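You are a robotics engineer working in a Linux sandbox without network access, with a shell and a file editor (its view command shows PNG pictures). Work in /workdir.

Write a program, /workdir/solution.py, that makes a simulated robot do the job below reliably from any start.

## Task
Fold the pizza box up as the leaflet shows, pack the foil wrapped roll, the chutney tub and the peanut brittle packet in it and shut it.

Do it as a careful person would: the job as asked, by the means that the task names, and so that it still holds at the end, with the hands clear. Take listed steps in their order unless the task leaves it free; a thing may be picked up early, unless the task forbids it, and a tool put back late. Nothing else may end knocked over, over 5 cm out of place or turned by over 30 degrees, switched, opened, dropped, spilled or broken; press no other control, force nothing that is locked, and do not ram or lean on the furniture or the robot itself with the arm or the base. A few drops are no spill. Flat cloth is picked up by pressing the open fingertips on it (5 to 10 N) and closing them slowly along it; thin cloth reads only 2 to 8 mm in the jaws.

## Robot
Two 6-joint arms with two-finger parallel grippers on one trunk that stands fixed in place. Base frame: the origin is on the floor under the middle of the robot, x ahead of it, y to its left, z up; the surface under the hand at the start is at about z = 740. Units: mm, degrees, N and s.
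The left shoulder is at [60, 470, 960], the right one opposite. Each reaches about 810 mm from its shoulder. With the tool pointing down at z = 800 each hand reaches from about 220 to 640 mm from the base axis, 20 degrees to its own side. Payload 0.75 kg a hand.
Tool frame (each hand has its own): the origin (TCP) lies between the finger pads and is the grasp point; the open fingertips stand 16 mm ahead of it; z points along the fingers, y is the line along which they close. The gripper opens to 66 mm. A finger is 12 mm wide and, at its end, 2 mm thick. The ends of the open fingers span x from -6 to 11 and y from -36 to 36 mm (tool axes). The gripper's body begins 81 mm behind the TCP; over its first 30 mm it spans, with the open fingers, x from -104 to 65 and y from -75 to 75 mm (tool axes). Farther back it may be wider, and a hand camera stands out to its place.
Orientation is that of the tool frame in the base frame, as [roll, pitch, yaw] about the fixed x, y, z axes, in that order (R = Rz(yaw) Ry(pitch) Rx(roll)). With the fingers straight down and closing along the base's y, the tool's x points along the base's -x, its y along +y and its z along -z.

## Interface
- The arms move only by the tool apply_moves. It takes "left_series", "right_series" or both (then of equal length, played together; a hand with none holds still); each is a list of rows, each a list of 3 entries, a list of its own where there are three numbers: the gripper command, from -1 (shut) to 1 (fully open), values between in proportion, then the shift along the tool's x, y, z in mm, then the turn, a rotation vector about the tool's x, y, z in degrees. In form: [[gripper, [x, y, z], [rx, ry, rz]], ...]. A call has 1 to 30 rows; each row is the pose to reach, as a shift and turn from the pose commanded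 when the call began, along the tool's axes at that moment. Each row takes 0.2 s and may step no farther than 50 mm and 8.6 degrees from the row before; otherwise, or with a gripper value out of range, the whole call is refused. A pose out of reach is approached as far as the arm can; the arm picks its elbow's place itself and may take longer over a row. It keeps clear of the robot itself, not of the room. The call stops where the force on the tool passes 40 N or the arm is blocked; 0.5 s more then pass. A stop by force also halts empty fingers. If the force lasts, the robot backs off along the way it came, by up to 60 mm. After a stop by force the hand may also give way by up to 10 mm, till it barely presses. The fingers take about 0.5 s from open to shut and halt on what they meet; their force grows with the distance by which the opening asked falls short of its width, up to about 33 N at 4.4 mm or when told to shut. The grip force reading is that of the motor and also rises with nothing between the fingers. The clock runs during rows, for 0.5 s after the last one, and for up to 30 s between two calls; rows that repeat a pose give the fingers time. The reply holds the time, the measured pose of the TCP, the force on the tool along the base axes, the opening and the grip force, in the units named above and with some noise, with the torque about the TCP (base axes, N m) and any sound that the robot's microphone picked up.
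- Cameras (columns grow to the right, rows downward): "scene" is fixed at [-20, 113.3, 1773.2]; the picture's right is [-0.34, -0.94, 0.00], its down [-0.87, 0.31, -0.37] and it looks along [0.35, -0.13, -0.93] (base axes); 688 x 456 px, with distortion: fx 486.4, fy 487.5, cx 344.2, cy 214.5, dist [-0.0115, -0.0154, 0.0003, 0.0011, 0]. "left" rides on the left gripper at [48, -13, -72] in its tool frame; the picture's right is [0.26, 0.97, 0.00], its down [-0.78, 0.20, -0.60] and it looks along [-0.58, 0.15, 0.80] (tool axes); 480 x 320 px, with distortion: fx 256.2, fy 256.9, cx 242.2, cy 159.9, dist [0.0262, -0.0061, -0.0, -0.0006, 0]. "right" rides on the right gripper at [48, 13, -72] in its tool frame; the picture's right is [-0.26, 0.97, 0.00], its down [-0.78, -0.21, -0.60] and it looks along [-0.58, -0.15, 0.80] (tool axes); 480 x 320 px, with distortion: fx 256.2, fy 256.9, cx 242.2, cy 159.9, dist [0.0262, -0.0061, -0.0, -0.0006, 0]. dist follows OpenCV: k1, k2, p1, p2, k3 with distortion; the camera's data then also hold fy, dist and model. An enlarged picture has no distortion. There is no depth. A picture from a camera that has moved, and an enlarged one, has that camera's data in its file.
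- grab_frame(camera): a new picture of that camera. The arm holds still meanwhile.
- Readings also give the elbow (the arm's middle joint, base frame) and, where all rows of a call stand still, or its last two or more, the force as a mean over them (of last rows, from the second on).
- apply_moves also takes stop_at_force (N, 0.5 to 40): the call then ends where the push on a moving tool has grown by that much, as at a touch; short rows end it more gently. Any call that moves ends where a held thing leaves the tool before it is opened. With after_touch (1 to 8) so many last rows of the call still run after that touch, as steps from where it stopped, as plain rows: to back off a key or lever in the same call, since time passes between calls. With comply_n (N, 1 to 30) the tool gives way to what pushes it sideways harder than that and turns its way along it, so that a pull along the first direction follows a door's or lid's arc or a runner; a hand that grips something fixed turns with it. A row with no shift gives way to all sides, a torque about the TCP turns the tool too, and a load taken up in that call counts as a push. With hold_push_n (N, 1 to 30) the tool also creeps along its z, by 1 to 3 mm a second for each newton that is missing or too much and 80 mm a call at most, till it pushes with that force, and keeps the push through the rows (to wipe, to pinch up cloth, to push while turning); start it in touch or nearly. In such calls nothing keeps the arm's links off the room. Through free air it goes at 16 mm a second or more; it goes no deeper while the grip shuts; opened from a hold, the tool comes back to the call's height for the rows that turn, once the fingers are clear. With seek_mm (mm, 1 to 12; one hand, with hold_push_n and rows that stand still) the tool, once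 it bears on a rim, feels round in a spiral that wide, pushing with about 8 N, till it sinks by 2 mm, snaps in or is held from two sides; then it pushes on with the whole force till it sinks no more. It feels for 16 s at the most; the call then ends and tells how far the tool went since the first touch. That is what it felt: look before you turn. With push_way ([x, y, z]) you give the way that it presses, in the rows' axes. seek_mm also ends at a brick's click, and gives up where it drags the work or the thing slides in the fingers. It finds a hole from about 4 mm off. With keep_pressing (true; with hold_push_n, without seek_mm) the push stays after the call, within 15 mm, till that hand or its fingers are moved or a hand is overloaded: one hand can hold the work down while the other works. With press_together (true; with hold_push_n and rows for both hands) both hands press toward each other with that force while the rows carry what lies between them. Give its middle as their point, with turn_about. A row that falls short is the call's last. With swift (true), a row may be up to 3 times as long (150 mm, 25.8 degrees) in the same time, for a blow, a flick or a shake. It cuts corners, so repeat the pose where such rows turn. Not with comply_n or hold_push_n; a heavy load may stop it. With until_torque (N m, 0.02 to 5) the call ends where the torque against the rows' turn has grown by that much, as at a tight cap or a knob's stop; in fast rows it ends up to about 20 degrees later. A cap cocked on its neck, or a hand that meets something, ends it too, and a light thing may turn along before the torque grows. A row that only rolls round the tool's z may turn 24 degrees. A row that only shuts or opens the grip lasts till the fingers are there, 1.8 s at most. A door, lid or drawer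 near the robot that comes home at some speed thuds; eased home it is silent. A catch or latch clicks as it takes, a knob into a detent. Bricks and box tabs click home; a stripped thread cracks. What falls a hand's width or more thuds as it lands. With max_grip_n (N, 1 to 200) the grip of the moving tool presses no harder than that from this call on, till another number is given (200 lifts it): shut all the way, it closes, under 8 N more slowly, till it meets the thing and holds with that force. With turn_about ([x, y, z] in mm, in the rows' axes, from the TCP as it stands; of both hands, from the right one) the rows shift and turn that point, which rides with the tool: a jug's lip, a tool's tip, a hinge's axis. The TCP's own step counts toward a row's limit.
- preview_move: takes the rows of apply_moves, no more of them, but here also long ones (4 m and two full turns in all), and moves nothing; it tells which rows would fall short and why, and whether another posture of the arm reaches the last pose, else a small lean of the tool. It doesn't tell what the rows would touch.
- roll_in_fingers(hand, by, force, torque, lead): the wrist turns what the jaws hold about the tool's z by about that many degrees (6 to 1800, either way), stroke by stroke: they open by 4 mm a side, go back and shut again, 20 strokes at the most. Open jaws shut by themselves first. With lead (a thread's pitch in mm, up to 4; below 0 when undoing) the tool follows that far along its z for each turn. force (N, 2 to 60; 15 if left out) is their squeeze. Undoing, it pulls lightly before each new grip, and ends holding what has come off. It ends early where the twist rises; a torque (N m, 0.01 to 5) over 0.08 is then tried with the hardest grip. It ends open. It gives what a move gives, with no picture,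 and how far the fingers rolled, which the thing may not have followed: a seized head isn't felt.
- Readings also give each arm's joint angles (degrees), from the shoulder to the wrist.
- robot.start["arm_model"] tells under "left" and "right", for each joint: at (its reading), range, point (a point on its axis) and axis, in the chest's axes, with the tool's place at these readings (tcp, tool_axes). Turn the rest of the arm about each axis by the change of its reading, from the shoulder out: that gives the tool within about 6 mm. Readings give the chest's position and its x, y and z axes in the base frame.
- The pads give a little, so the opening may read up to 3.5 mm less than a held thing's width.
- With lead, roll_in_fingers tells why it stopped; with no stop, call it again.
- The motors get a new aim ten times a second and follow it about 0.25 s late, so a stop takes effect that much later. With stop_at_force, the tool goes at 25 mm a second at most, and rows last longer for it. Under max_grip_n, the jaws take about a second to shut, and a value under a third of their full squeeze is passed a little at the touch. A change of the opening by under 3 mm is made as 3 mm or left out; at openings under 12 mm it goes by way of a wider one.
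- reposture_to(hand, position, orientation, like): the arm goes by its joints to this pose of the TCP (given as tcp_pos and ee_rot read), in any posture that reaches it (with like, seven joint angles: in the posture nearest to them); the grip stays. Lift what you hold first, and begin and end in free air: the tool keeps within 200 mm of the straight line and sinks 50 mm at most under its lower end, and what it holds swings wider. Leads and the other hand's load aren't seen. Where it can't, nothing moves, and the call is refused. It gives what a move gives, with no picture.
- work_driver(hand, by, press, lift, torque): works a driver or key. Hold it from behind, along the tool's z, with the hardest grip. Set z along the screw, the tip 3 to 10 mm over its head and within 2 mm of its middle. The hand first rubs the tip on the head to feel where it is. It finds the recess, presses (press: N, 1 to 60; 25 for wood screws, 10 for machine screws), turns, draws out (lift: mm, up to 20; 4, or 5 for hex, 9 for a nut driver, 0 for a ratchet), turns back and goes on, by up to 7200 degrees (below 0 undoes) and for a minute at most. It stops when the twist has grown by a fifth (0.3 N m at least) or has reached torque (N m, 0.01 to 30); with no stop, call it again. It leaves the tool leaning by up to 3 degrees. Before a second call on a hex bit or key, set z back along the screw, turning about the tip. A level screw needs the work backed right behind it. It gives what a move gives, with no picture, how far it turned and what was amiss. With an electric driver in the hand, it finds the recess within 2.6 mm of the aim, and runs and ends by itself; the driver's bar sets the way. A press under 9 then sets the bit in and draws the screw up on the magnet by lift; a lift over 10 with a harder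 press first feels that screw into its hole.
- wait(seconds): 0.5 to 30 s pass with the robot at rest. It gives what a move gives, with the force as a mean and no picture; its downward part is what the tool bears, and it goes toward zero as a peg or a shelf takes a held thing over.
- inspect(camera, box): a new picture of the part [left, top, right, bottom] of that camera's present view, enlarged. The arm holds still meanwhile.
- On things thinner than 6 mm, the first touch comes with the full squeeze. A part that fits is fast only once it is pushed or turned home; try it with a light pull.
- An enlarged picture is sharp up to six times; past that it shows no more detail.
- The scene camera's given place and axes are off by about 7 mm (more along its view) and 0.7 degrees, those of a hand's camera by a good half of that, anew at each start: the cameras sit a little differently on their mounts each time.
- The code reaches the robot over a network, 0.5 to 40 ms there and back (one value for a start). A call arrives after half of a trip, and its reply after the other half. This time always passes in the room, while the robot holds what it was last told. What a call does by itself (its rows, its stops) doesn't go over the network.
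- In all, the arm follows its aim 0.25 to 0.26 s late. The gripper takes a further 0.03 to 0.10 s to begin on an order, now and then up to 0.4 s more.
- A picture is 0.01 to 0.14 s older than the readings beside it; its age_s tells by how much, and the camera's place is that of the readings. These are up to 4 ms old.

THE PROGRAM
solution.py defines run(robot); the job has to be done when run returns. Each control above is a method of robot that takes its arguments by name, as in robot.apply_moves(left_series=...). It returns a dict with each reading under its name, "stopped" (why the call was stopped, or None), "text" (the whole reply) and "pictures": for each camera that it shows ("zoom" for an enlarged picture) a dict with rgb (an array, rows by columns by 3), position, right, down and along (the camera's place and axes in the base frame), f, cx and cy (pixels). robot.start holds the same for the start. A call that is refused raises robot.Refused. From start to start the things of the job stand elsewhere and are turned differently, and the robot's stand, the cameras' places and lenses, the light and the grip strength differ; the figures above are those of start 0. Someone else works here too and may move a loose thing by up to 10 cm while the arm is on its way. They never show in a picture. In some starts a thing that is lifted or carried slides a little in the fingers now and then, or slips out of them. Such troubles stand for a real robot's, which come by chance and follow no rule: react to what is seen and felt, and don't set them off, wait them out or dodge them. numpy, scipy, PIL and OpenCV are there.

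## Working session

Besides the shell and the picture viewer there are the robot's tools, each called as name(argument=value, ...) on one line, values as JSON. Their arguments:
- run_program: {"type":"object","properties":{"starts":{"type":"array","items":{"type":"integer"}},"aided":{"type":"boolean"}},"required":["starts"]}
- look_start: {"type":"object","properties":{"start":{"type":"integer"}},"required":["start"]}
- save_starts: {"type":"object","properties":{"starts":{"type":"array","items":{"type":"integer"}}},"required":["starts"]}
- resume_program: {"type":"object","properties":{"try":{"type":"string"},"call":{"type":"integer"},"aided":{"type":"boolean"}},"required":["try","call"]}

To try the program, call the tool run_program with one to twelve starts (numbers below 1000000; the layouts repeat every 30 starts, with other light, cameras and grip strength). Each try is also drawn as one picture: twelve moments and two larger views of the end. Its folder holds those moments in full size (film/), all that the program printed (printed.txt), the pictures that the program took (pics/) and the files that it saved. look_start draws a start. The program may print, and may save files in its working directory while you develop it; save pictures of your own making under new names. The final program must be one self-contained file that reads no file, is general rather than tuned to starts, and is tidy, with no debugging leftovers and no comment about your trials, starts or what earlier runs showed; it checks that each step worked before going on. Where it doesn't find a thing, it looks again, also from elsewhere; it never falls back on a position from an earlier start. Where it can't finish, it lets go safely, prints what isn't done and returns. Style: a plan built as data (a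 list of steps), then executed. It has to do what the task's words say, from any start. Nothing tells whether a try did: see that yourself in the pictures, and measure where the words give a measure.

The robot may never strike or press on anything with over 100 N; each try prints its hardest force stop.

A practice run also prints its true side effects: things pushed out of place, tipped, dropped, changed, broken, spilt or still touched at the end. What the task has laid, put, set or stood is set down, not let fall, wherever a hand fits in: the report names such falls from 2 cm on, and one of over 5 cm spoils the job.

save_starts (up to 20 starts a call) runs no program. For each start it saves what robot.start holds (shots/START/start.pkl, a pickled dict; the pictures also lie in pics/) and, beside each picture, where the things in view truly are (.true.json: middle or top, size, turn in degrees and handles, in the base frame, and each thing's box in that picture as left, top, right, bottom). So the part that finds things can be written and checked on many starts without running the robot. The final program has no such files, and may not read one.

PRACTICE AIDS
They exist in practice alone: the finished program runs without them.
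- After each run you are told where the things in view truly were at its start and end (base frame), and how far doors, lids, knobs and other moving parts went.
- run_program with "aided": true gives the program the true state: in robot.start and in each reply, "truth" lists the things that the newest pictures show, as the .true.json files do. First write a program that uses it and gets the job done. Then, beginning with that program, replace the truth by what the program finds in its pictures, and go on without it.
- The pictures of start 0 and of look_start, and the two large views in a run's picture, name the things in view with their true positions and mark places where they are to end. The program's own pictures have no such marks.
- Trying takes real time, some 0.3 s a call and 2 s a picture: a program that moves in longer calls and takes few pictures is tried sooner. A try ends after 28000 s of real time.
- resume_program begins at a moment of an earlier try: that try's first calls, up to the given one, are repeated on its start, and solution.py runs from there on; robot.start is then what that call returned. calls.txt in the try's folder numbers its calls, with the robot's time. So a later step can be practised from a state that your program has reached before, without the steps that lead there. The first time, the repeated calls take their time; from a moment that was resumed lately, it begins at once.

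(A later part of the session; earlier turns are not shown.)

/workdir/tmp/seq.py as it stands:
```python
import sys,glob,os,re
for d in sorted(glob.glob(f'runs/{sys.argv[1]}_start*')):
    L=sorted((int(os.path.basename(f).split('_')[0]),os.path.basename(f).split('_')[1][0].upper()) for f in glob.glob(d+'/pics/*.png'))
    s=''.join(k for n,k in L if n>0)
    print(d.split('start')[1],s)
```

View /workdir/runs/129_start182/film.png

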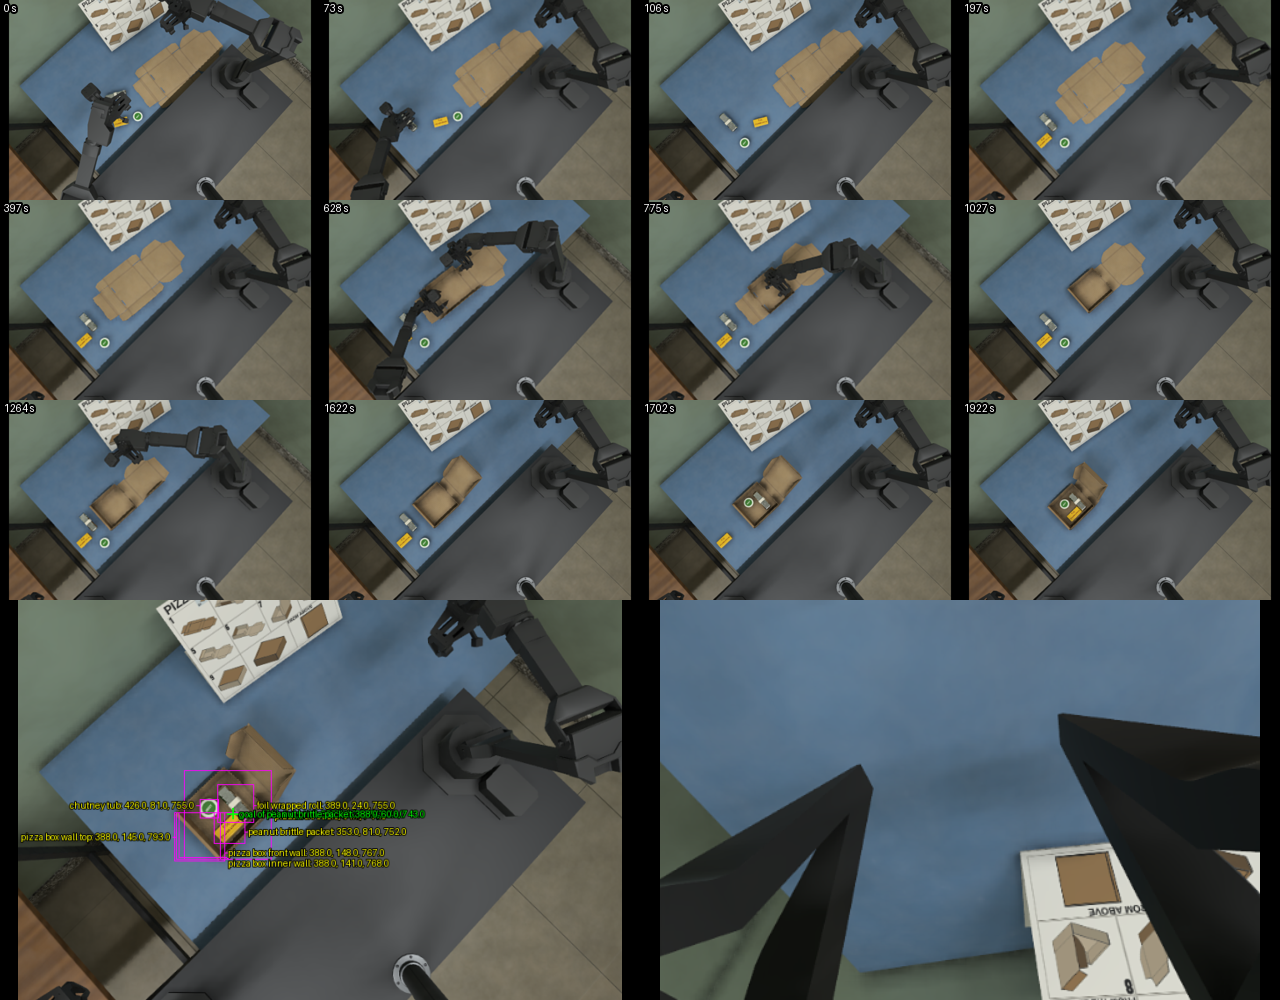

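```bash
cd /workdir; python3 tmp/seq.py 129; cat src/d_fold.py
```

```text
174 SZLLLRRRZSSLSSZZZLLLRRRZLZLZRZRZZRZZRZRZRZRZRZZZRZZZRZZLZZZLZZLZZLZSSSZZRZRZZRZZRZRZRZRZZRZRZRZZRZZZZZZSLZLSLZLSLZLZZLZZ
175 SZLLLRRRZSLSSLSSLLSZZZLLLRRRZLZLZRZRZZRZZRZRZZRZZRZZLZZZLZZLZZLZSSSZZRZRZZRZRZRZRZZRZRZRZZRZZZZZZSLZLSLZLSLZLZZLZZ
176 SZLLLRRRZSLSSLSSLSZZZLLLRRRZLZLZRZRZZZRZRZRZRZRZRZZRZZZRZZLZZZLZZLZZLZSSSZZRZRZZRZRZRZRZRZZRZZRZRZRZZRZZZZZZSLZLSLZLSLZLZZLZZ
177 SZLLLRRRZSLSSLSSZZLLLRRRZLZLZRZRZZRZZRZRZRZZRZZZRZZLZZZLZZLZZLZSSSZZRZRZRZZZRZRZRZRZZRZRZRZZRZZZZZZSLZLSLZLSLZLZZLZZ
178 SZLLLRRRZSLSSLSSLLSZLLLRRRZLZLZRZRZZRZRZRZRZRZZRZZZRZZLZZZLZZLZZLZSSSZZRZRZZRZRZRZZRZRZRZRZZRZZZZZZSLZLSLZLSLLZLZZLZZ
179 SZLLLRRRZSLSSSZZZZLLLRRRZLZLZRZRZZRZZRZRZZRZZRZZLZZZLZZLZZLZSSSZZRZRZZRZRZRZZRZRZRZZRZZZZZZSLZLSLZLSLLZLZZLZZ
180 SZLLLRRRZSLSSLSSZZLLLRRRZLZLZRZRZZRZRZRZRZRZZRZZZRZZLZZZLZZLZZLZSSSZZRZRZZRZRZRZZRZRZRZZRZZZZZZSLZLSLZLSLZLZZLZZ
181 SZLLLRRRZSLSSLSSLLSZLLLRRRZLZLZRZRZZRZZRZRZZRZZZRZZLZZZLZZLZZLZSSSZZRZRZZRZZRZRZZRZRZRZZRZZZZZZSLZLSLZLSLZLZZLZZ
182 SZLLLRRRZSLSSLSSLSZZLLLRRRZLZLZRZRZRZZZRZRZRZZRZZRZZLZZZZLZZLZZLZSSSZZRZRZZZRZRZRZRZRZZRZRZRZZRZZZZZZSLZLSLZLSLZLZZZZZZZZZ
183 SZLLLRRRZSLLSLSLSLLSLZLLLRRRZZLZLZRZRZZRZZRZRZZRZZRZZLZZZLZZLZZLZSLSLSLZZRZRZZZRZRZRZZRZRZRZZRZZZZZZSLLZLSLLZLSLLZLZZLZZ
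184 SZLLLRRRZSLSSSZZZZZZLLLRRRZLZLZRZRZZRZZRZRZZRZZRZZLZZZLZZLZZLZSSSZZRZRZZRZZRZRZRZZRZRZRZZRZZZZZZSLZLSLZLSLZSLLLZLZZLZZ
185 SZLLLRRRZSLSSLSSZZZLLLRRRZLZLZRZRZZZRZRZRZRZZRZZRZZLZZZLZZLZZLZSSSZZRZRZZZRZRZRZRZZRZRZRZZRZZZZZZSLZLSLZLSLZLZZLZZ


# ---------------------------------------------------------------- folding

def polar(angle, radius=1.0):
    """Point on a panel folded by this angle, in its crease's frame."""
    return vec(0, radius * np.cos(np.radians(angle)), radius * np.sin(np.radians(angle)))


def leaning(hand, lean, camera_out=True):
    """Tool axes in the box frame: jaws across the box, the hand leaning to its own side."""
    side = SIDE[hand] * Y
    return aim(-Z - side * np.tan(np.radians(lean)), side if camera_out else -side)


# Gripping a flat panel's edge: by how many degrees the jaws dip toward it, the push down and outward, and the grip.
Pinch = namedtuple("Pinch", "dip down outward grip")
LIGHT, FIRM, DEEP = Pinch(0, 22, 3, 10), Pinch(1.1, 29, 5, 13), Pinch(2, 29, 5, 13)
FIRM_FIRST, LIGHT_FIRST = (FIRM, FIRM, DEEP, LIGHT, FIRM), (LIGHT, LIGHT, LIGHT, FIRM, LIGHT)
# Starting a flat panel: where along its crease, its depth, the side of the hand's camera, how far behind the crease
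# the pinning fingertip stands, the hand's lean, its least tilt, the pinches to try, and the angle at which a finger
# gets under the edge.
Edge = namedtuple("Edge", "hand station length camera stance lean tilt pinches enough")
EDGES = {
    "near side": Edge("right", 0, 50.5, -Y, 9, 0, 18, LIGHT_FIRST, 10),
    "far side": Edge("right", -50, 50.5, -Y, 9, 0, 18, FIRM_FIRST, 10),
    "inner": Edge("left", 0, 47.7, -X, 2, -25, 38, LIGHT_FIRST, 14),
    "near wing": Edge("right", -240, 42.6, -Y, 9, 0, 18, FIRM_FIRST, 11),
    "far wing": Edge("right", -240, 42.6, -Y, 9, 0, 18, FIRM_FIRST, 11),
    "flap": Edge("right", 0, 43, -X, 9, 0, 18, FIRM_FIRST, 12),
}
# Folding it over: how the left hand pins the box (spot, lean, opening), where and with which tool axes the right one
# pushes, to what angle and how hard, and the angle to which the card then springs back.
Fold = namedtuple("Fold", "pin station axes end force rest")
FOLDS = {
    "near side": Fold(((15, 45), 45, 60), -15, leaning("right", 35), 146, 16, 83),
    "far side": Fold(((-15, 45), 45, 60), -15, leaning("right", 35), 146, 16, 83),
    "near wing": Fold(((15, -190), 40, 44), -252, leaning("right", 35), 158, 8, 89),
    "far wing": Fold(((-15, -190), 40, 44), -252, leaning("right", 35), 158, 8, 89),
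    "flap": Fold(((0, -185), 40, 44), 0, spin(X, 30) @ DOWN, 104, 4, 60),
}
LEVEL = -2.4      # tilt of the jaws at which the outer fingertip is just off the table


class Folder(Body):
    """Strokes of the fingers on the box, at the pose and the crease angles that it is believed to have."""

    def crease(self, name, station):
        """Frame at a point of a crease: x along it, y out to the unfolded panel's edge, z the way the panel rises."""
        parent, point, axis, _ = PANELS[name]
        local = pose(vec(*point, CARD / 2) + station * np.abs(axis), np.c_[axis, np.cross(Z, axis), Z])
        return self.belief.box @ panel_poses(self.belief.angles)[parent] @ local

    def raised(self, hand, *shift):
        """Waypoint shifted from the hand's goal along the box's axes, as far as that is within reach."""
        return To(self.drawn_in(hand, pose(self.belief.box[:3, :3] @ shift) @ self.goal(hand)))

    def drawn_back(self, hand, distance):
        return To(self.drawn_in(hand, self.goal(hand) @ pose(-distance * Z)))

    def pin(self, hand, spot, lean, opening=60.0, force=24.0, twist=0.0):
        """Press the box onto the table with both fingertips."""
        R, B = spin(Z, twist) @ leaning(hand, lean, lean > 42), self.belief.box
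        self.reach(hand, To(B @ finger(R, vec(*spot, 14)), opening))
        self.go(hand, To(B @ finger(R, vec(*spot, 6))), To(push=-force * Z), pace=6)
        tips(self, hand, 'pin')

    def unpin(self, hand):
        self.go(hand, To(push=FREE), self.raised(hand, 0, 0, 10), pace=8)
        self.go(hand, self.raised(hand, 0, 0, 80))

    def drag(self, hand, target):
        """Slide the box over the table under the fingertips. It follows their turn only while it slides, so they
        go in small circles of the same sense on the way."""
        def suits(twist):
            on_floor = finger(spin(Z, twist) @ leaning(hand, 20, False), vec(*spot, 0))
            return self.can(hand, *[blend(B, target, t) @ on_floor for t in (0, 0.5, 1)])

        B = self.belief.box
        spot = np.clip(305 - B[0, 3], 0, 45), 0
        self.pin(hand, spot, 20, JAW, 16, next(filter(suits, (0, 20, -20, 40, -40)), 0))
        held, (far, turn) = inv(B) @ self.goal(hand), gap(B, target)
        there = apply(target @ inv(B) @ self.tool(hand), TIP)
        circles, sense = round(max(0, turn / 2 - far / 100)), np.copysign(1, (inv(B) @ target)[1, 0]) * Z
        way = [pose(spin(sense, 360 * circles * t) @ X * min(18, 72 * circles * min(t, 1 - t)))
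               @ blend(B, target, t) @ held for t in np.linspace(0, 1, 12 * circles + 2)]
        wiping = dict(pace=10, hold_push_n=7, push_way=(-self.goal(hand)[2, :3]).tolist())
        self.go(hand, *[To()] * 4, *map(To, way), To(), **wiping)
        for _ in range(5):
            tips(self, hand, 'dragged')
            miss = (there - apply(self.tool(hand), TIP)) * (1, 1, 0)
            if np.linalg.norm(miss) < 3:
                break
            self.go(hand, To(pose(miss) @ self.goal(hand)), To(), **wiping)
        self.arms[hand].rough = True
        self.unpin(hand)
        self.belief.put(target)

    def slide_by_front(self, hand, target):
        """Take the box by its finished front wall and slide it to a pose."""
        B, grip = self.belief.box, finger(DOWN, vec(0, 83.2, 30))
        self.reach(hand, To(B @ grip, 34), 20)
        self.settle(hand)
        self.go(hand, To(jaw=0), To(), To())
        if self.width(hand) < 4:
            raise Trouble("the fingers missed the front wall")
        self.go(hand, To(target @ grip), To(), pace=12)
        self.go(hand, To(jaw=34), To(), To(), To(target @ pose(60 * Z) @ grip))
        self.belief.put(target)

    def lift_edge(self, name, pinch):
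        """Pin the card behind a crease with one fingertip, grip the flat panel's edge with the other and tilt the
        hand, so that the edge stays raised."""
        hand, station, length, camera, stance, lean, least, *_ = EDGES[name]
        rest, F = max(0.0, self.belief.angles[name]), self.crease(name, station)
        side, outward = np.sign(F[:3, 0] @ camera), F[:3, 1]
        R = spin(Y, -side * lean) @ aim(-Z, side * X)

        def at(tilt, jaw, height=0.0):
            return F @ finger(spin(X, tilt) @ R, vec(0, -stance, height + CARD / 2), jaw, -np.sign(R[1, 1]))

        def span(tilt):
            rise = np.sin(np.radians(rest - LEVEL)) + stance / length * np.sin(np.radians(tilt - LEVEL))
            return length * np.sqrt(1 - rise ** 2) + stance * np.cos(np.radians(tilt))

        def slant():
            across = self.tool(hand)[:3, 1]
            return np.degrees(np.arcsin(across[2] * np.sign(across @ outward)))

        def stage(tilt, squeeze=7.0):
            jaw = span(tilt) + slack
            return To(at(tilt, jaw), min(jaw - squeeze, JAW))

        level = wanted = LEVEL - pinch.dip * (rest < 4)
        slack, snug = 0.0, span(level)
        wide = min(JAW, snug + 7)
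        self.reach(hand, To(at(level, wide, 8), wide), pinch.grip)
        self.settle(hand)
        self.go(hand, To(at(level, wide)), To(push=-7 * Z), pace=6)
        self.go(hand, To(at(level, snug), snug), To(), To(push=-pinch.down * Z - pinch.outward * outward), pace=6)
        for _ in range(3):
            if abs(slant() - wanted) < 0.35:
                break
            level -= slant() - wanted
            self.go(hand, To(at(level, snug)))
        self.go(hand, stage(level, 10), To(), To())
        tips(self, hand, f'grip {snug:.1f}')
        slack = np.clip(self.width(hand) - snug, -5, 2)
        top = max(least, np.interp(rest, (0, 5, 12), (18, 27, 36)))
        self.go(hand, stage(top / 2), stage(top), *[To()] * 5, pace=8)
        tips(self, hand, f'{top:.0f} {span(top) + slack:.1f}')
        self.go(hand, stage(top / 2), stage(top / 2, -5), To(push=FREE), pace=10)
        self.go(hand, self.raised(hand, 0, 0, 10), self.raised(hand, 0, 0, 75))

    def press_over(self, hand, name):
        """Fold a raised panel past upright with one finger and let the crease set."""
        (_, station, R, end, force, _), length = FOLDS[name], EDGES[name].length
        F = self.crease(name, station)
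        R = spin(X, -4) @ F[:3, :3].T @ self.belief.box[:3, :3] @ R
        outer, start = np.sign(R[1, 1]), self.belief.angles[name]
        lowest, face = 0.5 + 5 * abs(R[2, 0]), min(90, np.degrees(np.arctan2(-R[2, 2], -R[1, 2])))

        def at(angle, out=0.0, up=0.0):
            edge, jaw = polar(angle, length), np.interp(angle, (50, 90), (JAW, 36))
            tip = polar(angle, length - 11)
            if angle < face:
                tip = edge - polar(face, np.clip((edge[2] - lowest) / polar(face)[2], 0, 11))
            tip += polar(angle - 90, CARD / 2) + out * Y + polar(face, up)
            push = np.interp(angle, (40, 70), (-7, 0)) * Y
            push += polar(angle + 90, np.interp(angle, (40, end - 20, end), (0, min(5, force), force)))
            return To(F @ finger(R, tip, jaw, outer), jaw, F[:3, :3] @ push * (out == 0))

        self.reach(hand, at(start, 7, 50))
        self.go(hand, at(start, 7, 8))
        self.settle(hand)
        self.go(hand, at(start, 7), at(start), To(), pace=4)
        tips(self, hand, 'start')
        self.go(hand, *[at(angle) for angle in np.arange(end, start, -6)[::-1]], pace=8)
        self.dwell()
        tips(self, hand, 'over')
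        free = min(80, FOLDS[name].rest)
        self.go(hand, *[at(angle) for angle in np.linspace(end, free, 5)], at(free, 6, 45), pace=14)

    def fold_ear(self, hand, s):
        """The outer finger turns an ear in, low down; the inner one takes over and the jaws pinch it to its wall."""
        e, B, R = SIDE[hand], self.belief.box, leaning(hand, 25)
        root = apply(panel_poses(self.belief.angles)[SIDES[s] + " side"], (s * 94, e * 83.2, CARD / 2))

        def at(outer, inner, out, up=0.0):
            return To(B @ finger(R, root + vec(-s * (outer + inner) / 2, e * out, up)), inner - outer)

        self.reach(hand, at(-15, 35, 33))
        self.go(hand, at(10, 60, 34), at(25, 75, 26), at(31, 78, 12), at(29, 78, -6), at(19, 34, -6), pace=7)
        self.go(hand, at(18, 33, 12), at(-22, 33, 12), pace=4)
        tips(self, hand, 'swap')
        self.go(hand, at(-23, 38, -8), at(-22, 35, -28), at(-3, 25, -30), pace=7)
        self.dwell()
        tips(self, hand, 'pinch')
        self.go(hand, at(-20, 44, -25), at(-20, 44, 8), at(-20, 44, 8, 60), pace=14)

    def across_front(self, outer, tilt, jaw=JAW, push=FREE):
        """Waypoint with the jaws across the front wall: the outer fingertip at this y and z, the hand leaning out."""
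        B = self.belief.box
        return To(B @ finger(spin(X, -tilt) @ DOWN, vec(25, *outer), jaw, 1), jaw, B[:3, :3] @ push)

    def on_front(self, angle, radius, jaw=JAW, force=0.0):
        point = vec(0, 86.5, CARD / 2) + polar(angle, radius) + polar(angle - 90, CARD / 2)
        return self.across_front(point[1:], 45, jaw, polar(angle + 90, force))

    def loosen_front(self, hand):
        """Lift the front wall by the raised edge of its inner wall, so that it stays off the table."""
        def at(y, z):
            return self.across_front((y, z), 30)

        def bent(front, inner):
            return at(*apply(panel_poses(dict(front=front, top=10, inner=inner))["inner"], (0, 184, 0))[1:])

        self.reach(hand, at(202, 14))
        self.settle(hand)
        self.go(hand, at(202, 5), at(181, 5), at(178, 20), bent(15, 30), bent(30, 42), bent(42, 46), pace=6)
        self.dwell()
        tips(self, hand, 'lifted')
        self.go(hand, bent(25, 35), bent(10, 22), at(205, 35), pace=10)

    def curl_inner(self, hand):
        """Fold the inner wall far over the front wall, which the other hand holds down."""
        B, R = self.belief.box, leaning(hand, 40)

        def at(y, z, push=FREE):
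            return To(B @ finger(R, vec(0, y, z)), JAW, B[:3, :3] @ push)

        def bent(angle):
            off = CARD / 2 + 4.5 * abs(polar(angle - 140)[2])
            point = vec(0, 144.2, 2.8) + polar(angle, 38) + polar(angle - 90, off)
            return at(*point[1:], polar(angle + 90, np.interp(angle, (30, 150), (1, 4))))

        self.reach(hand, at(206, 15))
        self.settle(hand)
        self.go(hand, at(206, 6), at(186, 6), pace=6)
        tips(self, hand, 'under')
        self.go(hand, *map(bent, range(26, 157, 10)), pace=6)
        self.dwell()
        tips(self, hand, 'curl')
        self.go(hand, *map(bent, (130, 105, 80)), at(175, 60), pace=10)

    def raise_front(self, hand):
        """Wedge a finger under the front wall and stand it up against the ears."""
        at = self.across_front
        self.reach(hand, at((158, 12), 45))
        self.settle(hand)
        self.go(hand, at((158, 3), 45), at((156, 2), 45, push=-4 * Z), at((132, 2), 45, push=-4 * Z), pace=5)
        tips(self, hand, 'under')
        self.go(hand, *[self.on_front(angle, 40, force=4) for angle in (20, 45, 65, 92)], pace=6)
        self.dwell(4)
        tips(self, hand, 'up')
        self.go(hand, self.on_front(65, 42), self.on_front(35, 48), pace=10)
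        self.go(hand, self.raised(hand, 0, 40, 50))

    def hold_sides(self, hand):
        """Lay the fingers on the back ears and press: that stands both side walls upright and pins the box."""
        R, B = leaning(hand, 55, False), self.belief.box
        self.reach(hand, To(B @ finger(R, vec(0, -60, 62)), JAW))
        self.settle(hand)
        self.go(hand, To(B @ finger(R, vec(0, -60, 45))), To(push=-12 * Z), pace=5)
        self.go(hand, To(jaw=58), To(jaw=52), To(jaw=46), To(push=-20 * Z), pace=5)
        tips(self, hand, 'hold')

    def roll_front(self, hand):
        """One finger holds the front wall upright; the other turns the inner wall down over the ears."""
        def spanning(top, inner, height, down):
            outer = vec(0, 87.9, height)
            across = outer - apply(panel_poses(dict(front=90, top=top, inner=inner))["inner"], (0, 181, 0))
            tilt = np.degrees(np.arctan2(-across[2], across[1]))
            return self.across_front(outer[1:], tilt, np.linalg.norm(across), vec(0, -3, -down))

        start = self.on_front(35, 48)
        self.reach(hand, start._replace(pose=pose((0, 40, 50)) @ start.pose), 200)
        self.go(hand, start, pace=15)
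        self.go(hand, self.on_front(55, 47), self.on_front(72, 43, force=2), self.on_front(90, 38, force=3),
                self.on_front(90, 38, jaw=48, force=3), pace=5)
        tips(self, hand, 'up')
        for stage in ((3, 85, 36, 0), (5, 102, 33, 1), (8, 120, 29, 3), (12, 138, 24, 5), (25, 140, 20, 6)):
            self.go(hand, spanning(*stage), pace=5)
            tips(self, hand, stage)
        self.go(hand, self.across_front((87.9, 18), 0, 12, -6 * Z), To(self.across_front((87.9, 18), 0, 9).pose, 0),
                To(), To())
        self.dwell(4)
        tips(self, hand, 'shut')

    def bear_on_rim(self, hand, goal, most):
        """Press down harder step by step until the force passes `most`, then lift the fingers.
        Tells whether they have stayed on the rim."""
        for force in range(18, 40, 5):
            self.go(hand, To(goal, push=-force * Z), *[To()] * 5, pace=4)
            tips(self, hand, force)
            slipped = apply(self.tool(hand), TIP)[2] < TABLE + 46
            if slipped or np.linalg.norm(self.reply[hand + "_contact_force"]) > most:
                break
        self.dwell(4)
        tips(self, hand, 'pressed')
        self.go(hand, To(push=FREE), self.drawn_back(hand, 16), pace=8)
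        return not slipped

    def ease_grip(self, hand, play):
        """Keep the shut jaws snug on what they hold, but without squeezing it. The gripper leaves out small changes;
        if it ignores the force limit, it is opened by `play` mm instead."""
        self.go(hand, To(), To(), To(), max_grip_n=3)
        if self.reply[hand + "_grip_force"] > 10:
            self.go(hand, To(jaw=self.width(hand) + play), To(), To(), To(), max_grip_n=200)
        tips(self, hand, 'eased')

    def press_rim(self, hand):
        """Press the rim of the double wall, which the other hand spans, until both tabs have clicked."""
        B, R = self.belief.box, aim(vec(0.45, 0.2, -1), -Y)

        def at(y, z, force=0.0):
            return To(B @ finger(R, vec(-55, y, z)), 0, -force * Z)

        self.go(hand, To(B @ finger(R, vec(-66, 10, 110)), 0, FREE, True), To(at(83, 64).pose @ pose(-18 * Z)))
        for y, play in ((83.5, 2.0), (85.5, 2.5), (82.0, 2.2), (85.0, 1.8)):
            self.go(hand, at(y, 64), pace=6)
            self.settle(hand)
            self.go(hand, at(y, 57), at(y, 56, 10), pace=4)
            tips(self, hand, 'touch')
            self.ease_grip(OTHER[hand], play)
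            self.bear_on_rim(hand, at(y, 54).pose, 32)
            if self.has_clicked():
                break
            self.go(OTHER[hand], To(jaw=0), To(), To(), max_grip_n=200)
        self.go(hand, self.drawn_back(hand, 25), self.raised(hand, -10, -90, 25))

    def has_clicked(self):
        return self.heard.count("click") >= 2

    def seat_rim(self, hand):
        """Press the finished front wall's rim down with a fingertip over each tab."""
        def at(z):
            return self.belief.box @ finger(leaning(hand, -14), vec(0, 83.5, z))

        self.reach(hand, To(at(66), JAW))
        self.settle(hand)
        self.go(hand, To(at(57)), To(at(56), push=-10 * Z), pace=4)
        seated = self.bear_on_rim(hand, at(54), 27)
        self.go(hand, self.raised(hand, 0, 0, 50))
        return seated

    def hold_rim(self, hand):
        """Lay the fingers on the front wall's rim and press."""
        R, B = leaning(hand, 55, False), self.belief.box
        self.reach(hand, To(B @ finger(R, vec(0, 76, 66)), 56))
        self.settle(hand)
        self.go(hand, To(B @ finger(R, vec(0, 76, 56))), To(push=-20 * Z), pace=5)
        tips(self, hand, 'rim')

    def lift_lid(self, hand):
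        """Take the flat lid by a wing and swing it up with the back wall, so that it stays off the table."""
        B, grip = self.belief.box, finger(leaning(hand, 40, False), vec(-77, -222, 27))

        def at(angle):
            return To(B @ panel_poses(dict(back=angle))["lid"] @ grip)

        self.reach(hand, To(B @ grip @ pose(-55 * Z), 26))
        self.go(hand, at(0))
        self.settle(hand)
        self.go(hand, To(jaw=0), To(), To())
        tips(self, hand, 'wing')
        self.go(hand, *[at(angle) for angle in np.linspace(0, 60, 7)], pace=12)
        self.dwell()
        tips(self, hand, 'up')
        self.go(hand, at(45), at(30), To(jaw=26), To(), To(), pace=12)
        self.go(hand, self.drawn_back(hand, 55))

    def on_lid(self, hand, back, lid, station=-283.0, off=3.0):
        """Waypoint with both fingertips on the outside of the lid."""
        B, T = self.belief.box, panel_poses(dict(back=back, lid=lid))["lid"]
        R = leaning(hand, np.interp(back + lid, (20, 60), (50, 60)), False)
        return To(B @ finger(R, apply(T, (0, station, -off))), 50)

    def push_lid(self, hand, stages):
        """Get behind the open lid and push it through these stages of back wall angle, lid angle and station."""
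        back, lid = self.belief.angles["back"], self.belief.angles["lid"]
        self.reach(hand, self.on_lid(hand, back, lid, -355, 0 if back + lid < 40 else 40))
        self.go(hand, self.on_lid(hand, back, lid, -335, 22), self.on_lid(hand, back, lid, off=22), pace=12)
        ahead = [stage for stage in stages if stage[0] + stage[1] > back + lid + 10]
        self.go(hand, *[self.on_lid(hand, *stage) for stage in ahead], pace=10)
        tips(self, hand, 'pushed')

    def tucking(self, lid, flap, down=28.0, above=0.0):
        """Waypoint with one fingertip on the lid and the other on its flap."""
        B, poses = self.belief.box, panel_poses(dict(back=90, lid=lid, flap=flap))
        front = apply(poses["flap"], (0, -300 - down, 0))
        across = front - apply(poses["lid"], (0, -270, 0))
        R, jaw = spin(X, np.degrees(np.arctan2(across[2], across[1]))) @ DOWN, np.linalg.norm(across)
        return To(B @ finger(R, front + above * Z, jaw, 1), jaw)

    def tuck_flap(self):
        """The left hand takes the lowered lid over and tucks its flap in while the right one backs the box."""
        B, flap, R = self.belief.box, self.belief.angles["flap"], leaning("right", 50, False)
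        self.go("left", self.tucking(64, flap, above=40)._replace(by_joints=True), self.tucking(64, flap, above=8),
                max_grip_n=20)
        self.go("left", self.tucking(68, flap), pace=6)
        tips(self, 'left', 'take')
        self.go("right", self.raised("right", 0, -90, 10), To(B @ finger(R, vec(0, -115, 44)), 50))
        self.go("right", To(B @ finger(R, vec(0, -91, 44))), pace=6)
        self.go("left", self.tucking(70, 75), self.tucking(71, 92), pace=5)
        for flap in (120, 132, 142):
            for stage in ((72, flap), (76, flap - 3, 26), (80, flap - 10, 22)):
                self.go("left", self.tucking(*stage), pace=5)
                tips(self, 'left', stage)
            if self.miss("left")[2] < 5:
                break
        else:
            raise Trouble("the flap catches on the front wall")
        self.go("left", To(B @ finger(DOWN, vec(0, 35, 76), 50, -1), 50), To(B @ finger(DOWN, vec(0, 35, 56), 50, -1)),
                To(push=-8 * Z), pace=5)
        self.dwell()
        tips(self, 'left', 'press')
        self.go("right", self.raised("right", 0, -60, 20))
        self.unpin("left")
```

```bash
cd /workdir && cat x.sh && sed -n 1,200p src/dev.py && sh x.sh 0 26 - 9 1
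```

```text
# usage: x.sh first last [state] [most] [tips]
cd /workdir; S=None; [ -n "$3" ] && [ "$3" != "-" ] && S="'$3'"
printf "\ndef main(robot):\n    DEV['most']=${4:-1}; DEV['tips']=${5:-1}\n    job(robot,$1,$2,state=$S)\n" > exp.py; sh mk.sh

# ---- dev helpers
import pickle, os
np.set_printoptions(precision=1,suppress=True,linewidth=200)
TN={'right side':'near side','left side':'far side','front wall':'front','wall top':'top','inner wall':'inner','back wall':'back','lid':'lid','right front ear':'near front ear','left front ear':'far front ear','right back ear':'near back ear','left back ear':'far back ear','left lid wing':'far wing','right lid wing':'near wing','lid flap':'flap'}
def short(n): return ''.join(w[0] for w in n.split()) if ' ' in n else n
def truth(r):
    t=r.get('truth'); t=t['things'] if isinstance(t,dict) else t
    return {o['name']:o for o in t or []}
LASTA={}; DEV={}
def tru(r):
    T=truth(r); s=''
    if 'pizza box' in T: b=T['pizza box']; s=f"{I(b['centre'])} {(b['yaw'])%360-180:.0f} t{b['tilt']} "
    if s==LASTA.get('box'): s=''
    else: LASTA['box']=s
    for k,v in TN.items():
        if 'pizza box '+k in T and abs(T['pizza box '+k]['now']-LASTA.get(v,0))>1.5: LASTA[v]=T['pizza box '+k]['now']; s+=f"{short(v)}={LASTA[v]:.0f} "
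    return s
def LOG(*a):
    with open('log.txt','a') as f: print(*a,file=f)
class Rec:
    def __init__(s,robot): s.robot=robot; s.start=robot.start; s.Refused=robot.Refused; s.calls=[]; s.n=0; s.time=0; s.seen={}
    def __getattr__(s,name):
        def f(**kw):
            r=getattr(s.robot,name)(**kw); s.n+=1; s.time=r.get('time_s') or s.time
            if r.get('truth'): s.seen=truth(r)
            s.calls.append((name,kw,{k:v for k,v in r.items() if k!='pictures'}))
            if r.get('stopped'): LOG('STOP',s.n,r['stopped'][:110])
            extra=[l for l in r['text'].split('\n') if not l.startswith(('left_','right_','chest','time_s','taken','left joints','right joints')) and 'times; it has' not in l and not l.startswith('stop')]
            if extra: LOG('TEXT',s.n,extra)
            return r
        return f
def est(b):
    x=b.belief.x[Belief.BOX]; return f"est {x[:3]} {np.degrees(x[5]):.1f} "+' '.join(f"{short(k)}={v:.0f}" for k,v in b.belief.angles.items() if abs(v)>1)
def overlay(belief,view,k=1):
    im=cv2.resize(view.rgb[...,::-1],None,fx=k,fy=k,interpolation=cv2.INTER_CUBIC); M=inv(belief.eye(view))@belief.box
    for (n,v),T in zip(PANELS.items(),panel_poses(belief.angles).values()):
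        for poly in [v[3]]+(SLOTS if n=='floor' else []):
            poly=np.array(poly); P=np.vstack([np.linspace(a,b,12) for a,b in zip(poly,np.roll(poly,-1,0))])
            Q=apply(M@T,np.c_[P,np.full(len(P),CARD)]); ok=(Q[:,2]>10)&(np.linalg.norm(Q[:,:2],axis=1)<1.5*Q[:,2]); uv=(view.pixels(Q)+.5)*k-.5
            for i in range(0,len(P)-1):
                if ok[i] and ok[i+1]: cv2.line(im,tuple((uv[i]*16).astype(int).tolist()),tuple((uv[i+1]*16).astype(int).tolist()),(0,255,0),1,cv2.LINE_AA,4)
    return im
def pack_(o):
    if type(o).__name__ in KL: return ('@',type(o).__name__,pack_({k:v for k,v in o.__dict__.items() if k not in('robot','smooth','tones','tint','outline')}))
    if isinstance(o,set): return {i.name for i in o}
    if isinstance(o,dict): return {getattr(k,'name',k):pack_(v) for k,v in o.items() if k!='pictures'}
    return o
def unpack_(o):
    if isinstance(o,tuple) and len(o)==3 and isinstance(o[0],str) and o[0]=='@': c=globals()[o[1]]; x=c.__new__(c); x.__dict__.update(unpack_(o[2])); return review(x) if o[1]=='View' else x
    if isinstance(o,dict): return {k:unpack_(v) for k,v in o.items()}
    return o
KL=('Body','Folder','Worker','Packer','Arm','Chain','Belief','View')
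def save(b,name):
    pickle.dump((pack_(b),b.robot.n),open(name+'.pkl','wb')); LOG('saved',name,'at call',b.robot.n)
def load(robot,path,cls=None):
    d,n=pickle.load(open('/workdir/runs/'+path+'.pkl','rb')); b=unpack_(d); b.robot=robot; robot.n=n
    if cls: b.__class__=cls
    b.outcomes=[]; b.last_seen={i:v for i in ITEMS for k,v in getattr(b,'last_seen',{}).items() if k==i.name}; b.astray={i for i in ITEMS if i.name in DEV.get('astray',getattr(b,'astray',set()))}; b.leeway=np.zeros(3)
    if not hasattr(b,'rests'): b.rests=dict(ASIDE)
    for a in b.arms.values(): a.rough=getattr(a,'rough',False)
    return b
def review(v):
    pic=dict(rgb=v.rgb,f=v.f,fy=v.K[1,1],cx=v.K[0,2],cy=v.K[1,2],dist=v.dist,right=v.given[:3,0],down=v.given[:3,1],along=v.given[:3,2],position=v.given[:3,3])
    w=View(v.camera,pic); w.q,w.width=v.q,v.width; return w
class Enough(Exception): pass
def run(robot):
    r=Rec(robot); import time; t=time.time()
    try: main(r)
    except Enough: LOG('enough')
    except Exception:
        import traceback; LOG('\n'.join(l for l in traceback.format_exc().split('\n') if l.startswith('  File') or not l.startswith(' ')))
    LOG('END sim',r.time,'real %.0f cpu %.0f'%(time.time()-t,time.process_time()))
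    pickle.dump(r.calls,open('calls.pkl','wb'))
def job(robot,first=0,last=99,state=None):
    w=load(robot,state,Worker) if state else Worker(robot)
    for i,step in enumerate(PLAN):
        if first<=i<=last:
            t=attempt(w,step)
            if t: LOG('FAILED',step.what,t); print('FAILED',step.what); return w
    LOG('DONE call',robot.n); pickle.dump((pack_(w),robot.n),open(f's{last+1}.pkl','wb')); return w
def begin(b,step):
    i=PLAN.index(step); n=DEV.setdefault('try',{}); n[i]=n.get(i,0)+1
    LOG(f'== {i}.{n[i]} {step.what} (call {b.robot.n}, {b.robot.time:.0f}s)'); pickle.dump((pack_(b),b.robot.n),open(f's{i}'+(f'_{n[i]}' if n[i]>1 else '')+'.pkl','wb'))
    if n[i]>DEV.get('most',9): raise Enough
def note(*a): LOG(*a)
def troubled(b,e): LOG('TROUBLE',b.robot.n,str(e)[:150])
def verr(b):
    T=b.robot.seen; bel=b.belief; x=bel.x[bel.BOX]; s=f'{I(x[:2])},{np.degrees(x[5]):.0f}'
    if 'pizza box' in T: o=T['pizza box']; s+=f" e{I(x[:2]-o['centre'][:2])},{np.degrees(x[5])-(o['yaw']%360-180):.0f}"
    for k,v in TN.items():
        t=T.get('pizza box '+k,{}).get('now'); a=bel.angles[v]; old=DEV.get('a'+v,(0,0))
        if abs(a-old[0])>2 or t is not None and abs(t-old[1])>2: DEV['a'+v]=(a,old[1] if t is None else t); s+=f" {short(v)}={a:.0f}"+('' if t is None else f'/{t:.0f}')
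    return s
def dump(b,name,**k):
    if DEV.get('dump',1): pickle.dump(pack_(dict(k,chains=b.chains,truth=b.robot.seen,after=(b.belief.x,b.belief.P))),open(f'{name}{b.robot.n}.pkl','wb'))
def looked(b,views,before,guesses,results):
    LOG(b.robot.n,'look',' '.join('/'.join('%.0f'%(100*f) for f in r[1]) for r in results),verr(b)); dump(b,'look',views=dict(enumerate(views)),before=before,guesses=guesses)
def calibrated(b,view,before,fit,fingers):
    bel=b.belief; h=view.camera; rel=lambda: apply(inv(bel.box)@b.tool(h),TIP); p=rel(); x=bel.x; bel.x=before[0]; d=p-rel(); bel.x=x
    LOG(b.robot.n,'cal',h[0],'%.2f'%fit,'f%.2f'%fingers,I(p),'d',d); dump(b,'cal',views={0:view},before=before)
def spotted(b,item,view,where,seen):
    if view is None: return LOG('no view')
    o=b.robot.seen.get(item.name); yaw=lambda P: np.degrees(np.arctan2(P[1,0],P[0,0]))
    LOG(b.robot.n,'spot',item.name[0],I(where[:2,3]),None if seen is None else f'd{I((seen-where)[:2,3])},{(yaw(seen)-yaw(where)+90)%180-90:.0f}',o and f"true {I(o['centre'])}"); DEV['ns']=DEV.get('ns',0)+1; dump(b,f'spot{DEV["ns"]}_',views={0:view},where=where)
def I(v): return ','.join(str(int(round(x))) for x in v)
def tips(b,h,tag=''):
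    if not DEV.get('tips',1): return
    B=inv(b.belief.box); T=B@b.tool(h); w=b.width(h)
    LOG(b.robot.n,tag,h[0],I(apply(T,TIP+w/2*Y)),I(apply(T,TIP-w/2*Y)),'e',I(apply(T,TIP)-apply(B@b.goal(h),TIP)),'w',w,b.reply[h+'_grip_force'],'|',tru(b.reply))
def _boxpts(x0,x1,y0,y1,z0,z1,st=9):
    g=[np.linspace(a,b,max(2,int(abs(b-a)/st)+1)) for a,b in((x0,x1),(y0,y1),(z0,z1))]
    P=np.array(np.meshgrid(*g)).reshape(3,-1).T
    return P[(np.isin(P[:,0],(x0,x1)))|(np.isin(P[:,1],(y0,y1)))|(np.isin(P[:,2],(z0,z1)))]
_HB=np.vstack([_boxpts(-20,20,-78,78,-100,-72),_boxpts(20,60,-25,25,-92,-66),_boxpts(-104,-40,-22,22,-150,-100),_boxpts(-35,35,-35,35,-200,-100)])
def hand_pts(T,w):
    F=[]
    for z in np.arange(16,-73,-8):
        hx=np.interp(z,(-45,16),(27,5)); t=np.interp(z,(-45,16),(21,2.5))
        F+=[(x+2.5*(z>0),s*(w/2+y),z) for s in(1,-1) for x in(-hx,0,hx) for y in(0,t)]
    return apply(T,np.vstack([F,_HB]))
def arm_pts(b,h,q,w):
    T,pts,_=b.chains[h].forward(q); C=b.belief.correction(h,q)
    return hand_pts(C@T,w),np.linspace(pts[2],pts[4],14)
def clear_(b,st):
    (a,fa),(c,fc)=[arm_pts(b,h,*st[h]) for h in HANDS]; ta=cKDTree(a)
    return min(ta.query(c)[0].min(),ta.query(fc)[0].min()-30,cKDTree(c).query(fa)[0].min()-30)
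def watch(b,plans):
    if not DEV.get('watch',1): return
    n=max(map(len,plans.values())); worst=(99,0)
    for i in sorted(set(range(0,n,2))|{n-1}):
        st={h:(a.wanted,a.jaw) for h,a in b.arms.items()}
        st.update({h:p[min(i,len(p)-1)][:2] for h,p in plans.items()})
        if np.linalg.norm(b.chains['left'].forward(st['left'][0])[0][:3,3]-b.chains['right'].forward(st['right'][0])[0][:3,3])<330: worst=min(worst,(clear_(b,st),i))
    if worst[0]<DEV.get('clear',9): LOG('   CLEAR',b.robot.n+1,'%.0f at %d/%d'%(*worst,n))
```

run_program(starts=[182], aided=true)

```text
start 182: the program ran to its end; ended at 1969 s after 923 calls; force stops 0; side effects: none; picture: runs/130_start182/film.png
truly, at the start (base frame, mm): pizza box middle [301.0, -276.0, 741.0], turned 173.0 degrees; foil wrapped roll middle [419.0, 8.0, 752.0], turned -118.0 degrees; pizza box inside top [301.0, -278.0, 743.0], turned 173.0 degrees; chutney tub middle [257.0, 2.0, 752.0], turned -86.0 degrees; peanut brittle packet middle [300.0, 86.0, 749.0], turned 60.0 degrees; pizza box left back ear middle [395.0, -400.0, 741.0], turned to 0.0 degrees (shut 90.0, open 0.0); pizza box left side middle [408.0, -289.0, 741.0], turned to -0.0 degrees (shut 90.0, open 0.0); pizza box back wall middle [288.0, -388.0, 741.0], turned to -0.0 degrees (shut 90.0, open 0.0); pizza box left lid wing middle [372.0, -509.0, 741.0], turned to 0.0 degrees (shut 90.0, open 0.0); pizza box lid middle [276.0, -494.0, 741.0], turned to 0.0 degrees (shut 90.0, open 0.0); pizza box inner wall middle [321.0, -108.0, 741.0], turned to -0.0 degrees (shut 90.0, open 0.0); pizza box wall top middle [317.0, -136.0, 741.0], turned to -0.0 degrees (shut 90.0, open 0.0); pizza box right back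 ear middle [182.0, -375.0, 741.0], turned to 0.0 degrees (shut 90.0, open 0.0); pizza box left front ear middle [420.0, -177.0, 741.0], turned to -0.0 degrees (shut 90.0, open 0.0); leaflet middle [686.0, -363.0, 873.0], turned -97.0 degrees; pizza box front wall middle [314.0, -165.0, 741.0], turned to -0.0 degrees (shut 90.0, open 0.0)
truly, at the end (base frame, mm): pizza box middle [382.0, 44.0, 741.0], turned 179.0 degrees; pizza box wall top middle [383.0, 128.0, 792.0], turned to 91.4 degrees (shut 90.0, open 0.0); pizza box right front ear middle [330.0, 129.0, 767.0], turned to 89.6 degrees (shut 90.0, open 0.0); pizza box front wall middle [383.0, 131.0, 767.0], turned to 89.5 degrees (shut 90.0, open 0.0)
truly, parts that move: pizza box left back ear turns from 90 (shut) to 0 (open) degrees: 0 at the start, -10.2 to 146.3 on the way, 89.5 at the end; pizza box left side turns from 90 (shut) to 0 (open) degrees: -0 at the start, -0 to 139.5 on the way, 89.4 at the end; pizza box back wall turns from 90 (shut) to 0 (open) degrees: -0 at the start, -1.1 to 90.5 on the way, 87.9 at the end; pizza box left lid wing turns from 90 (shut) to 0 (open) degrees: 0 at the start, 0 to 143.6 on the way, 87.9 at the end; pizza box lid turns from 90 (shut) to 0 (open) degrees: 0 at the start, -1.2 to 92.6 on the way, 92.5 at the end; pizza box inner wall turns from 90 (shut) to 0 (open) degrees: -0 at the start, -0 to 140.7 on the way, 89.1 at the end; pizza box wall top turns from 90 (shut) to 0 (open) degrees: -0 at the start, -1 to 94.8 on the way, 91.4 at the end; pizza box right back ear turns from 90 (shut) to 0 (open) degrees: 0 at the start, -15.8 to 144.8 on the way, 89.5 at the end
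```

```bash
cd /workdir && awk '/== 17\./,/== 20\./' runs/130_start182/log.txt | cut -c1-210; awk '/== 25\./,/DONE/' runs/130_start182/log.txt | cut -c1-210
```

```text
== 17.1 fold the near wing in (call 540, 1166s)
548 grip 51.6 r -120,-241,-2 -73,-240,1 e -2,-1,-1 w 47.2 12.5 | 383,62,742 -1 t0 
549 18 46.5 r -115,-240,15 -73,-239,1 e -4,0,-2 w 43.6 8.9 | 386,62,742 -1 t0 nw=23 
556 look 93/98 93/97 385,66,-0 e-8,2,1 nw=7
564 grip 51.0 r -120,-240,-1 -70,-240,1 e -1,0,-2 w 49.6 11.9 | 393,64,742 -1 t0 nw=7 
565 30 47.3 r -112,-240,23 -76,-239,2 e -5,1,-2 w 41.6 5.2 | nw=41 
572 look 93/98 392,68,-1 e-8,2,0 nw=18
582 look 98 376,61,-0 e-8,2,1 top=90/91 inner=90/88
585 pin l -10,-189,4 35,-189,4 e -2,1,-2 w 44.8 0.3 | 384,59,741 -1 t0 top=91 nw=17 
586 look 95 376,61,-0 e-8,2,1 ns=90/91 fs=90/90 nbe=86/80 fbe=85/81 nw=18/17
593 start r -118,-252,3 -52,-252,7 e -1,0,-1 w 66.0 0.1 | 384,59,742 -1 t0 
595 over r -55,-249,14 -19,-248,17 e -7,3,0 w 36.8 2.4 | 384,60,742 0 t0 nw=154 
605 look 97/94 86/87 86/88 97/84 377,61,0 e-7,2,0 nw=91
== 18.1 fold the far wing in (call 605, 1301s)
612 grip 51.6 r 73,-242,1 118,-242,-2 e 2,-2,-2 w 44.8 9.4 | 384,59,742 0 t0 nw=91 
613 18 45.9 r 69,-245,2 105,-245,13 e -3,-5,-2 w 38.4 0.0 | 383,58,742 -2 t0 fw=4 
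620 look 98/95 374,61,-1 e-7,2,1 fw=3
629 grip 51.4 r 77,-241,1 119,-241,-2 e 4,-1,-1 w 42.4 4.5 | 379,58,742 -1 t0 
630 24 45.0 r 69,-244,2 106,-245,18 e -1,-5,-2 w 40.4 9.0 | 377,56,742 -2 t0 fw=29 
637 look 98/95 369,59,-2 e-7,2,0 fw=9
645 grip 50.7 r 67,-240,1 117,-240,-1 e -2,0,-2 w 50.4 12.0 | 376,57,742 -2 t0 fw=10 
646 32 47.6 r 67,-244,2 101,-244,23 e -4,-4,-3 w 39.6 0.0 | 374,56,742 -4 t0 fw=12 
653 look 98/96 98/96 367,59,-3 e-7,3,1 fw=12
656 pin l -38,-190,4 7,-190,4 e -1,0,-2 w 44.8 0.6 | 374,57,742 -4 t0 
657 look 95 366,59,-3 e-8,2,1 fw=12/12 nw=91/91
663 start r 51,-252,8 117,-252,3 e -1,0,0 w 66.0 0.0 | 
665 over r 19,-256,20 55,-256,17 e 7,-4,3 w 36.8 1.4 | 376,55,742 -5 t0 fw=144 
675 look 98/96 86/73 86/73 86/73 86/73 98/96 98/96 369,57,-5 e-7,2,0 fw=85
== 19.1 fold the flap in (call 675, 1445s)
681 grip 52.0 r 0,-302,1 -1,-346,-1 e 0,-7,-1 w 44.4 7.3 | 376,50,742 -5 t0 fw=84 
682 18 46.3 r 1,-300,1 0,-341,15 e 1,-8,-1 w 43.2 11.0 | 376,52,742 -5 t0 flap=24 
689 look 97/97 367,62,-4 e-8,2,0 flap=8/8
696 grip 51.3 r -3,-293,1 -4,-342,-1 e -3,-1,-2 w 48.4 11.7 | 375,60,742 -4 t0 flap=8 
697 30 46.0 r -2,-298,2 -3,-333,23 e -3,-5,-2 w 40.8 5.6 | 375,61,742 -4 t0 flap=42 
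704 look 95/95 368,70,-3 e-7,2,1 ffe=90/90 flap=18/18
707 pin l -21,-185,4 23,-184,4 e 1,0,-2 w 44.4 0.1 | 374,69,742 -4 t0 flap=18 
708 look 94 367,71,-3 e-7,2,1 fw=85/84
715 start r -4,-279,43 -4,-332,6 e -4,2,2 w 64.8 0.4 | flap=22 
717 over r -2,-263,52 -2,-294,32 e -2,0,-1 w 37.2 1.2 | 374,70,742 -4 t0 flap=102 
727 look 94/96 82/96 94/96 94/96 366,72,-3 e-8,2,1 flap=60/58
== 20.1 press the tabs home again (call 727, 1560s)
== 25.1 shut the lid (call 875, 1858s)
880 rim l -28,75,56 30,75,56 e 1,-1,0 w 57.6 0.2 | 
881 look 99 373,45,-0 e-7,2,1 back=38/39
886 pushed r 23,-15,94 -27,-16,94 e -2,1,2 w 50.0 0.0 | back=90 lid=61 fbe=90 fw=87 
889 look 100 40 66 40 60 373,46,0 e-7,3,1 back=91/90 lid=63/62 nbe=85/90 fbe=84/90 fw=85/87
891 take l 0,87,97 0,36,103 e 0,0,0 w 51.6 0.2 | lid=67 nbe=90 
895 (72, 120) l 5,69,73 5,44,93 e 5,5,-2 w 32.0 1.3 | 382,42,741 -1 t0 back=88 lid=76 flap=103 
896 (76, 117, 26) l 5,72,64 5,47,84 e 5,6,-2 w 32.0 1.1 | lid=79 flap=97 
897 (80, 110, 22) l 4,74,59 4,47,76 e 4,3,0 w 32.0 0.2 | lid=82 flap=94 
899 press l 0,86,53 0,38,53 e 0,2,-3 w 48.8 0.1 | 382,44,741 -1 t0 lid=92 flap=88 
909 look 98/99 67/78 70/82 98/96 374,47,-0 e-8,3,1 back=88 lid=92 flap=88
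== 26.1 press the shut box's tabs home (call 909, 1940s)
915 18 l 32,83,53 -32,83,53 e 0,-1,-1 w 64.8 0.0 | flap=86 
916 23 l 32,83,53 -32,83,53 e 0,-1,-1 w 64.8 0.3 | 
917 28 l 32,83,53 -32,83,53 e 0,-1,-1 w 64.8 0.0 | 
918 33 l 32,83,52 -33,82,53 e 0,-1,-1 w 64.8 0.1 | top=90 inner=90 
919 pressed l 32,82,52 -33,82,52 e 0,-1,-2 w 64.8 0.3 | 
923 look 98 91 68 374,47,-0 e-8,3,1 top=90/91
DONE call 923
```

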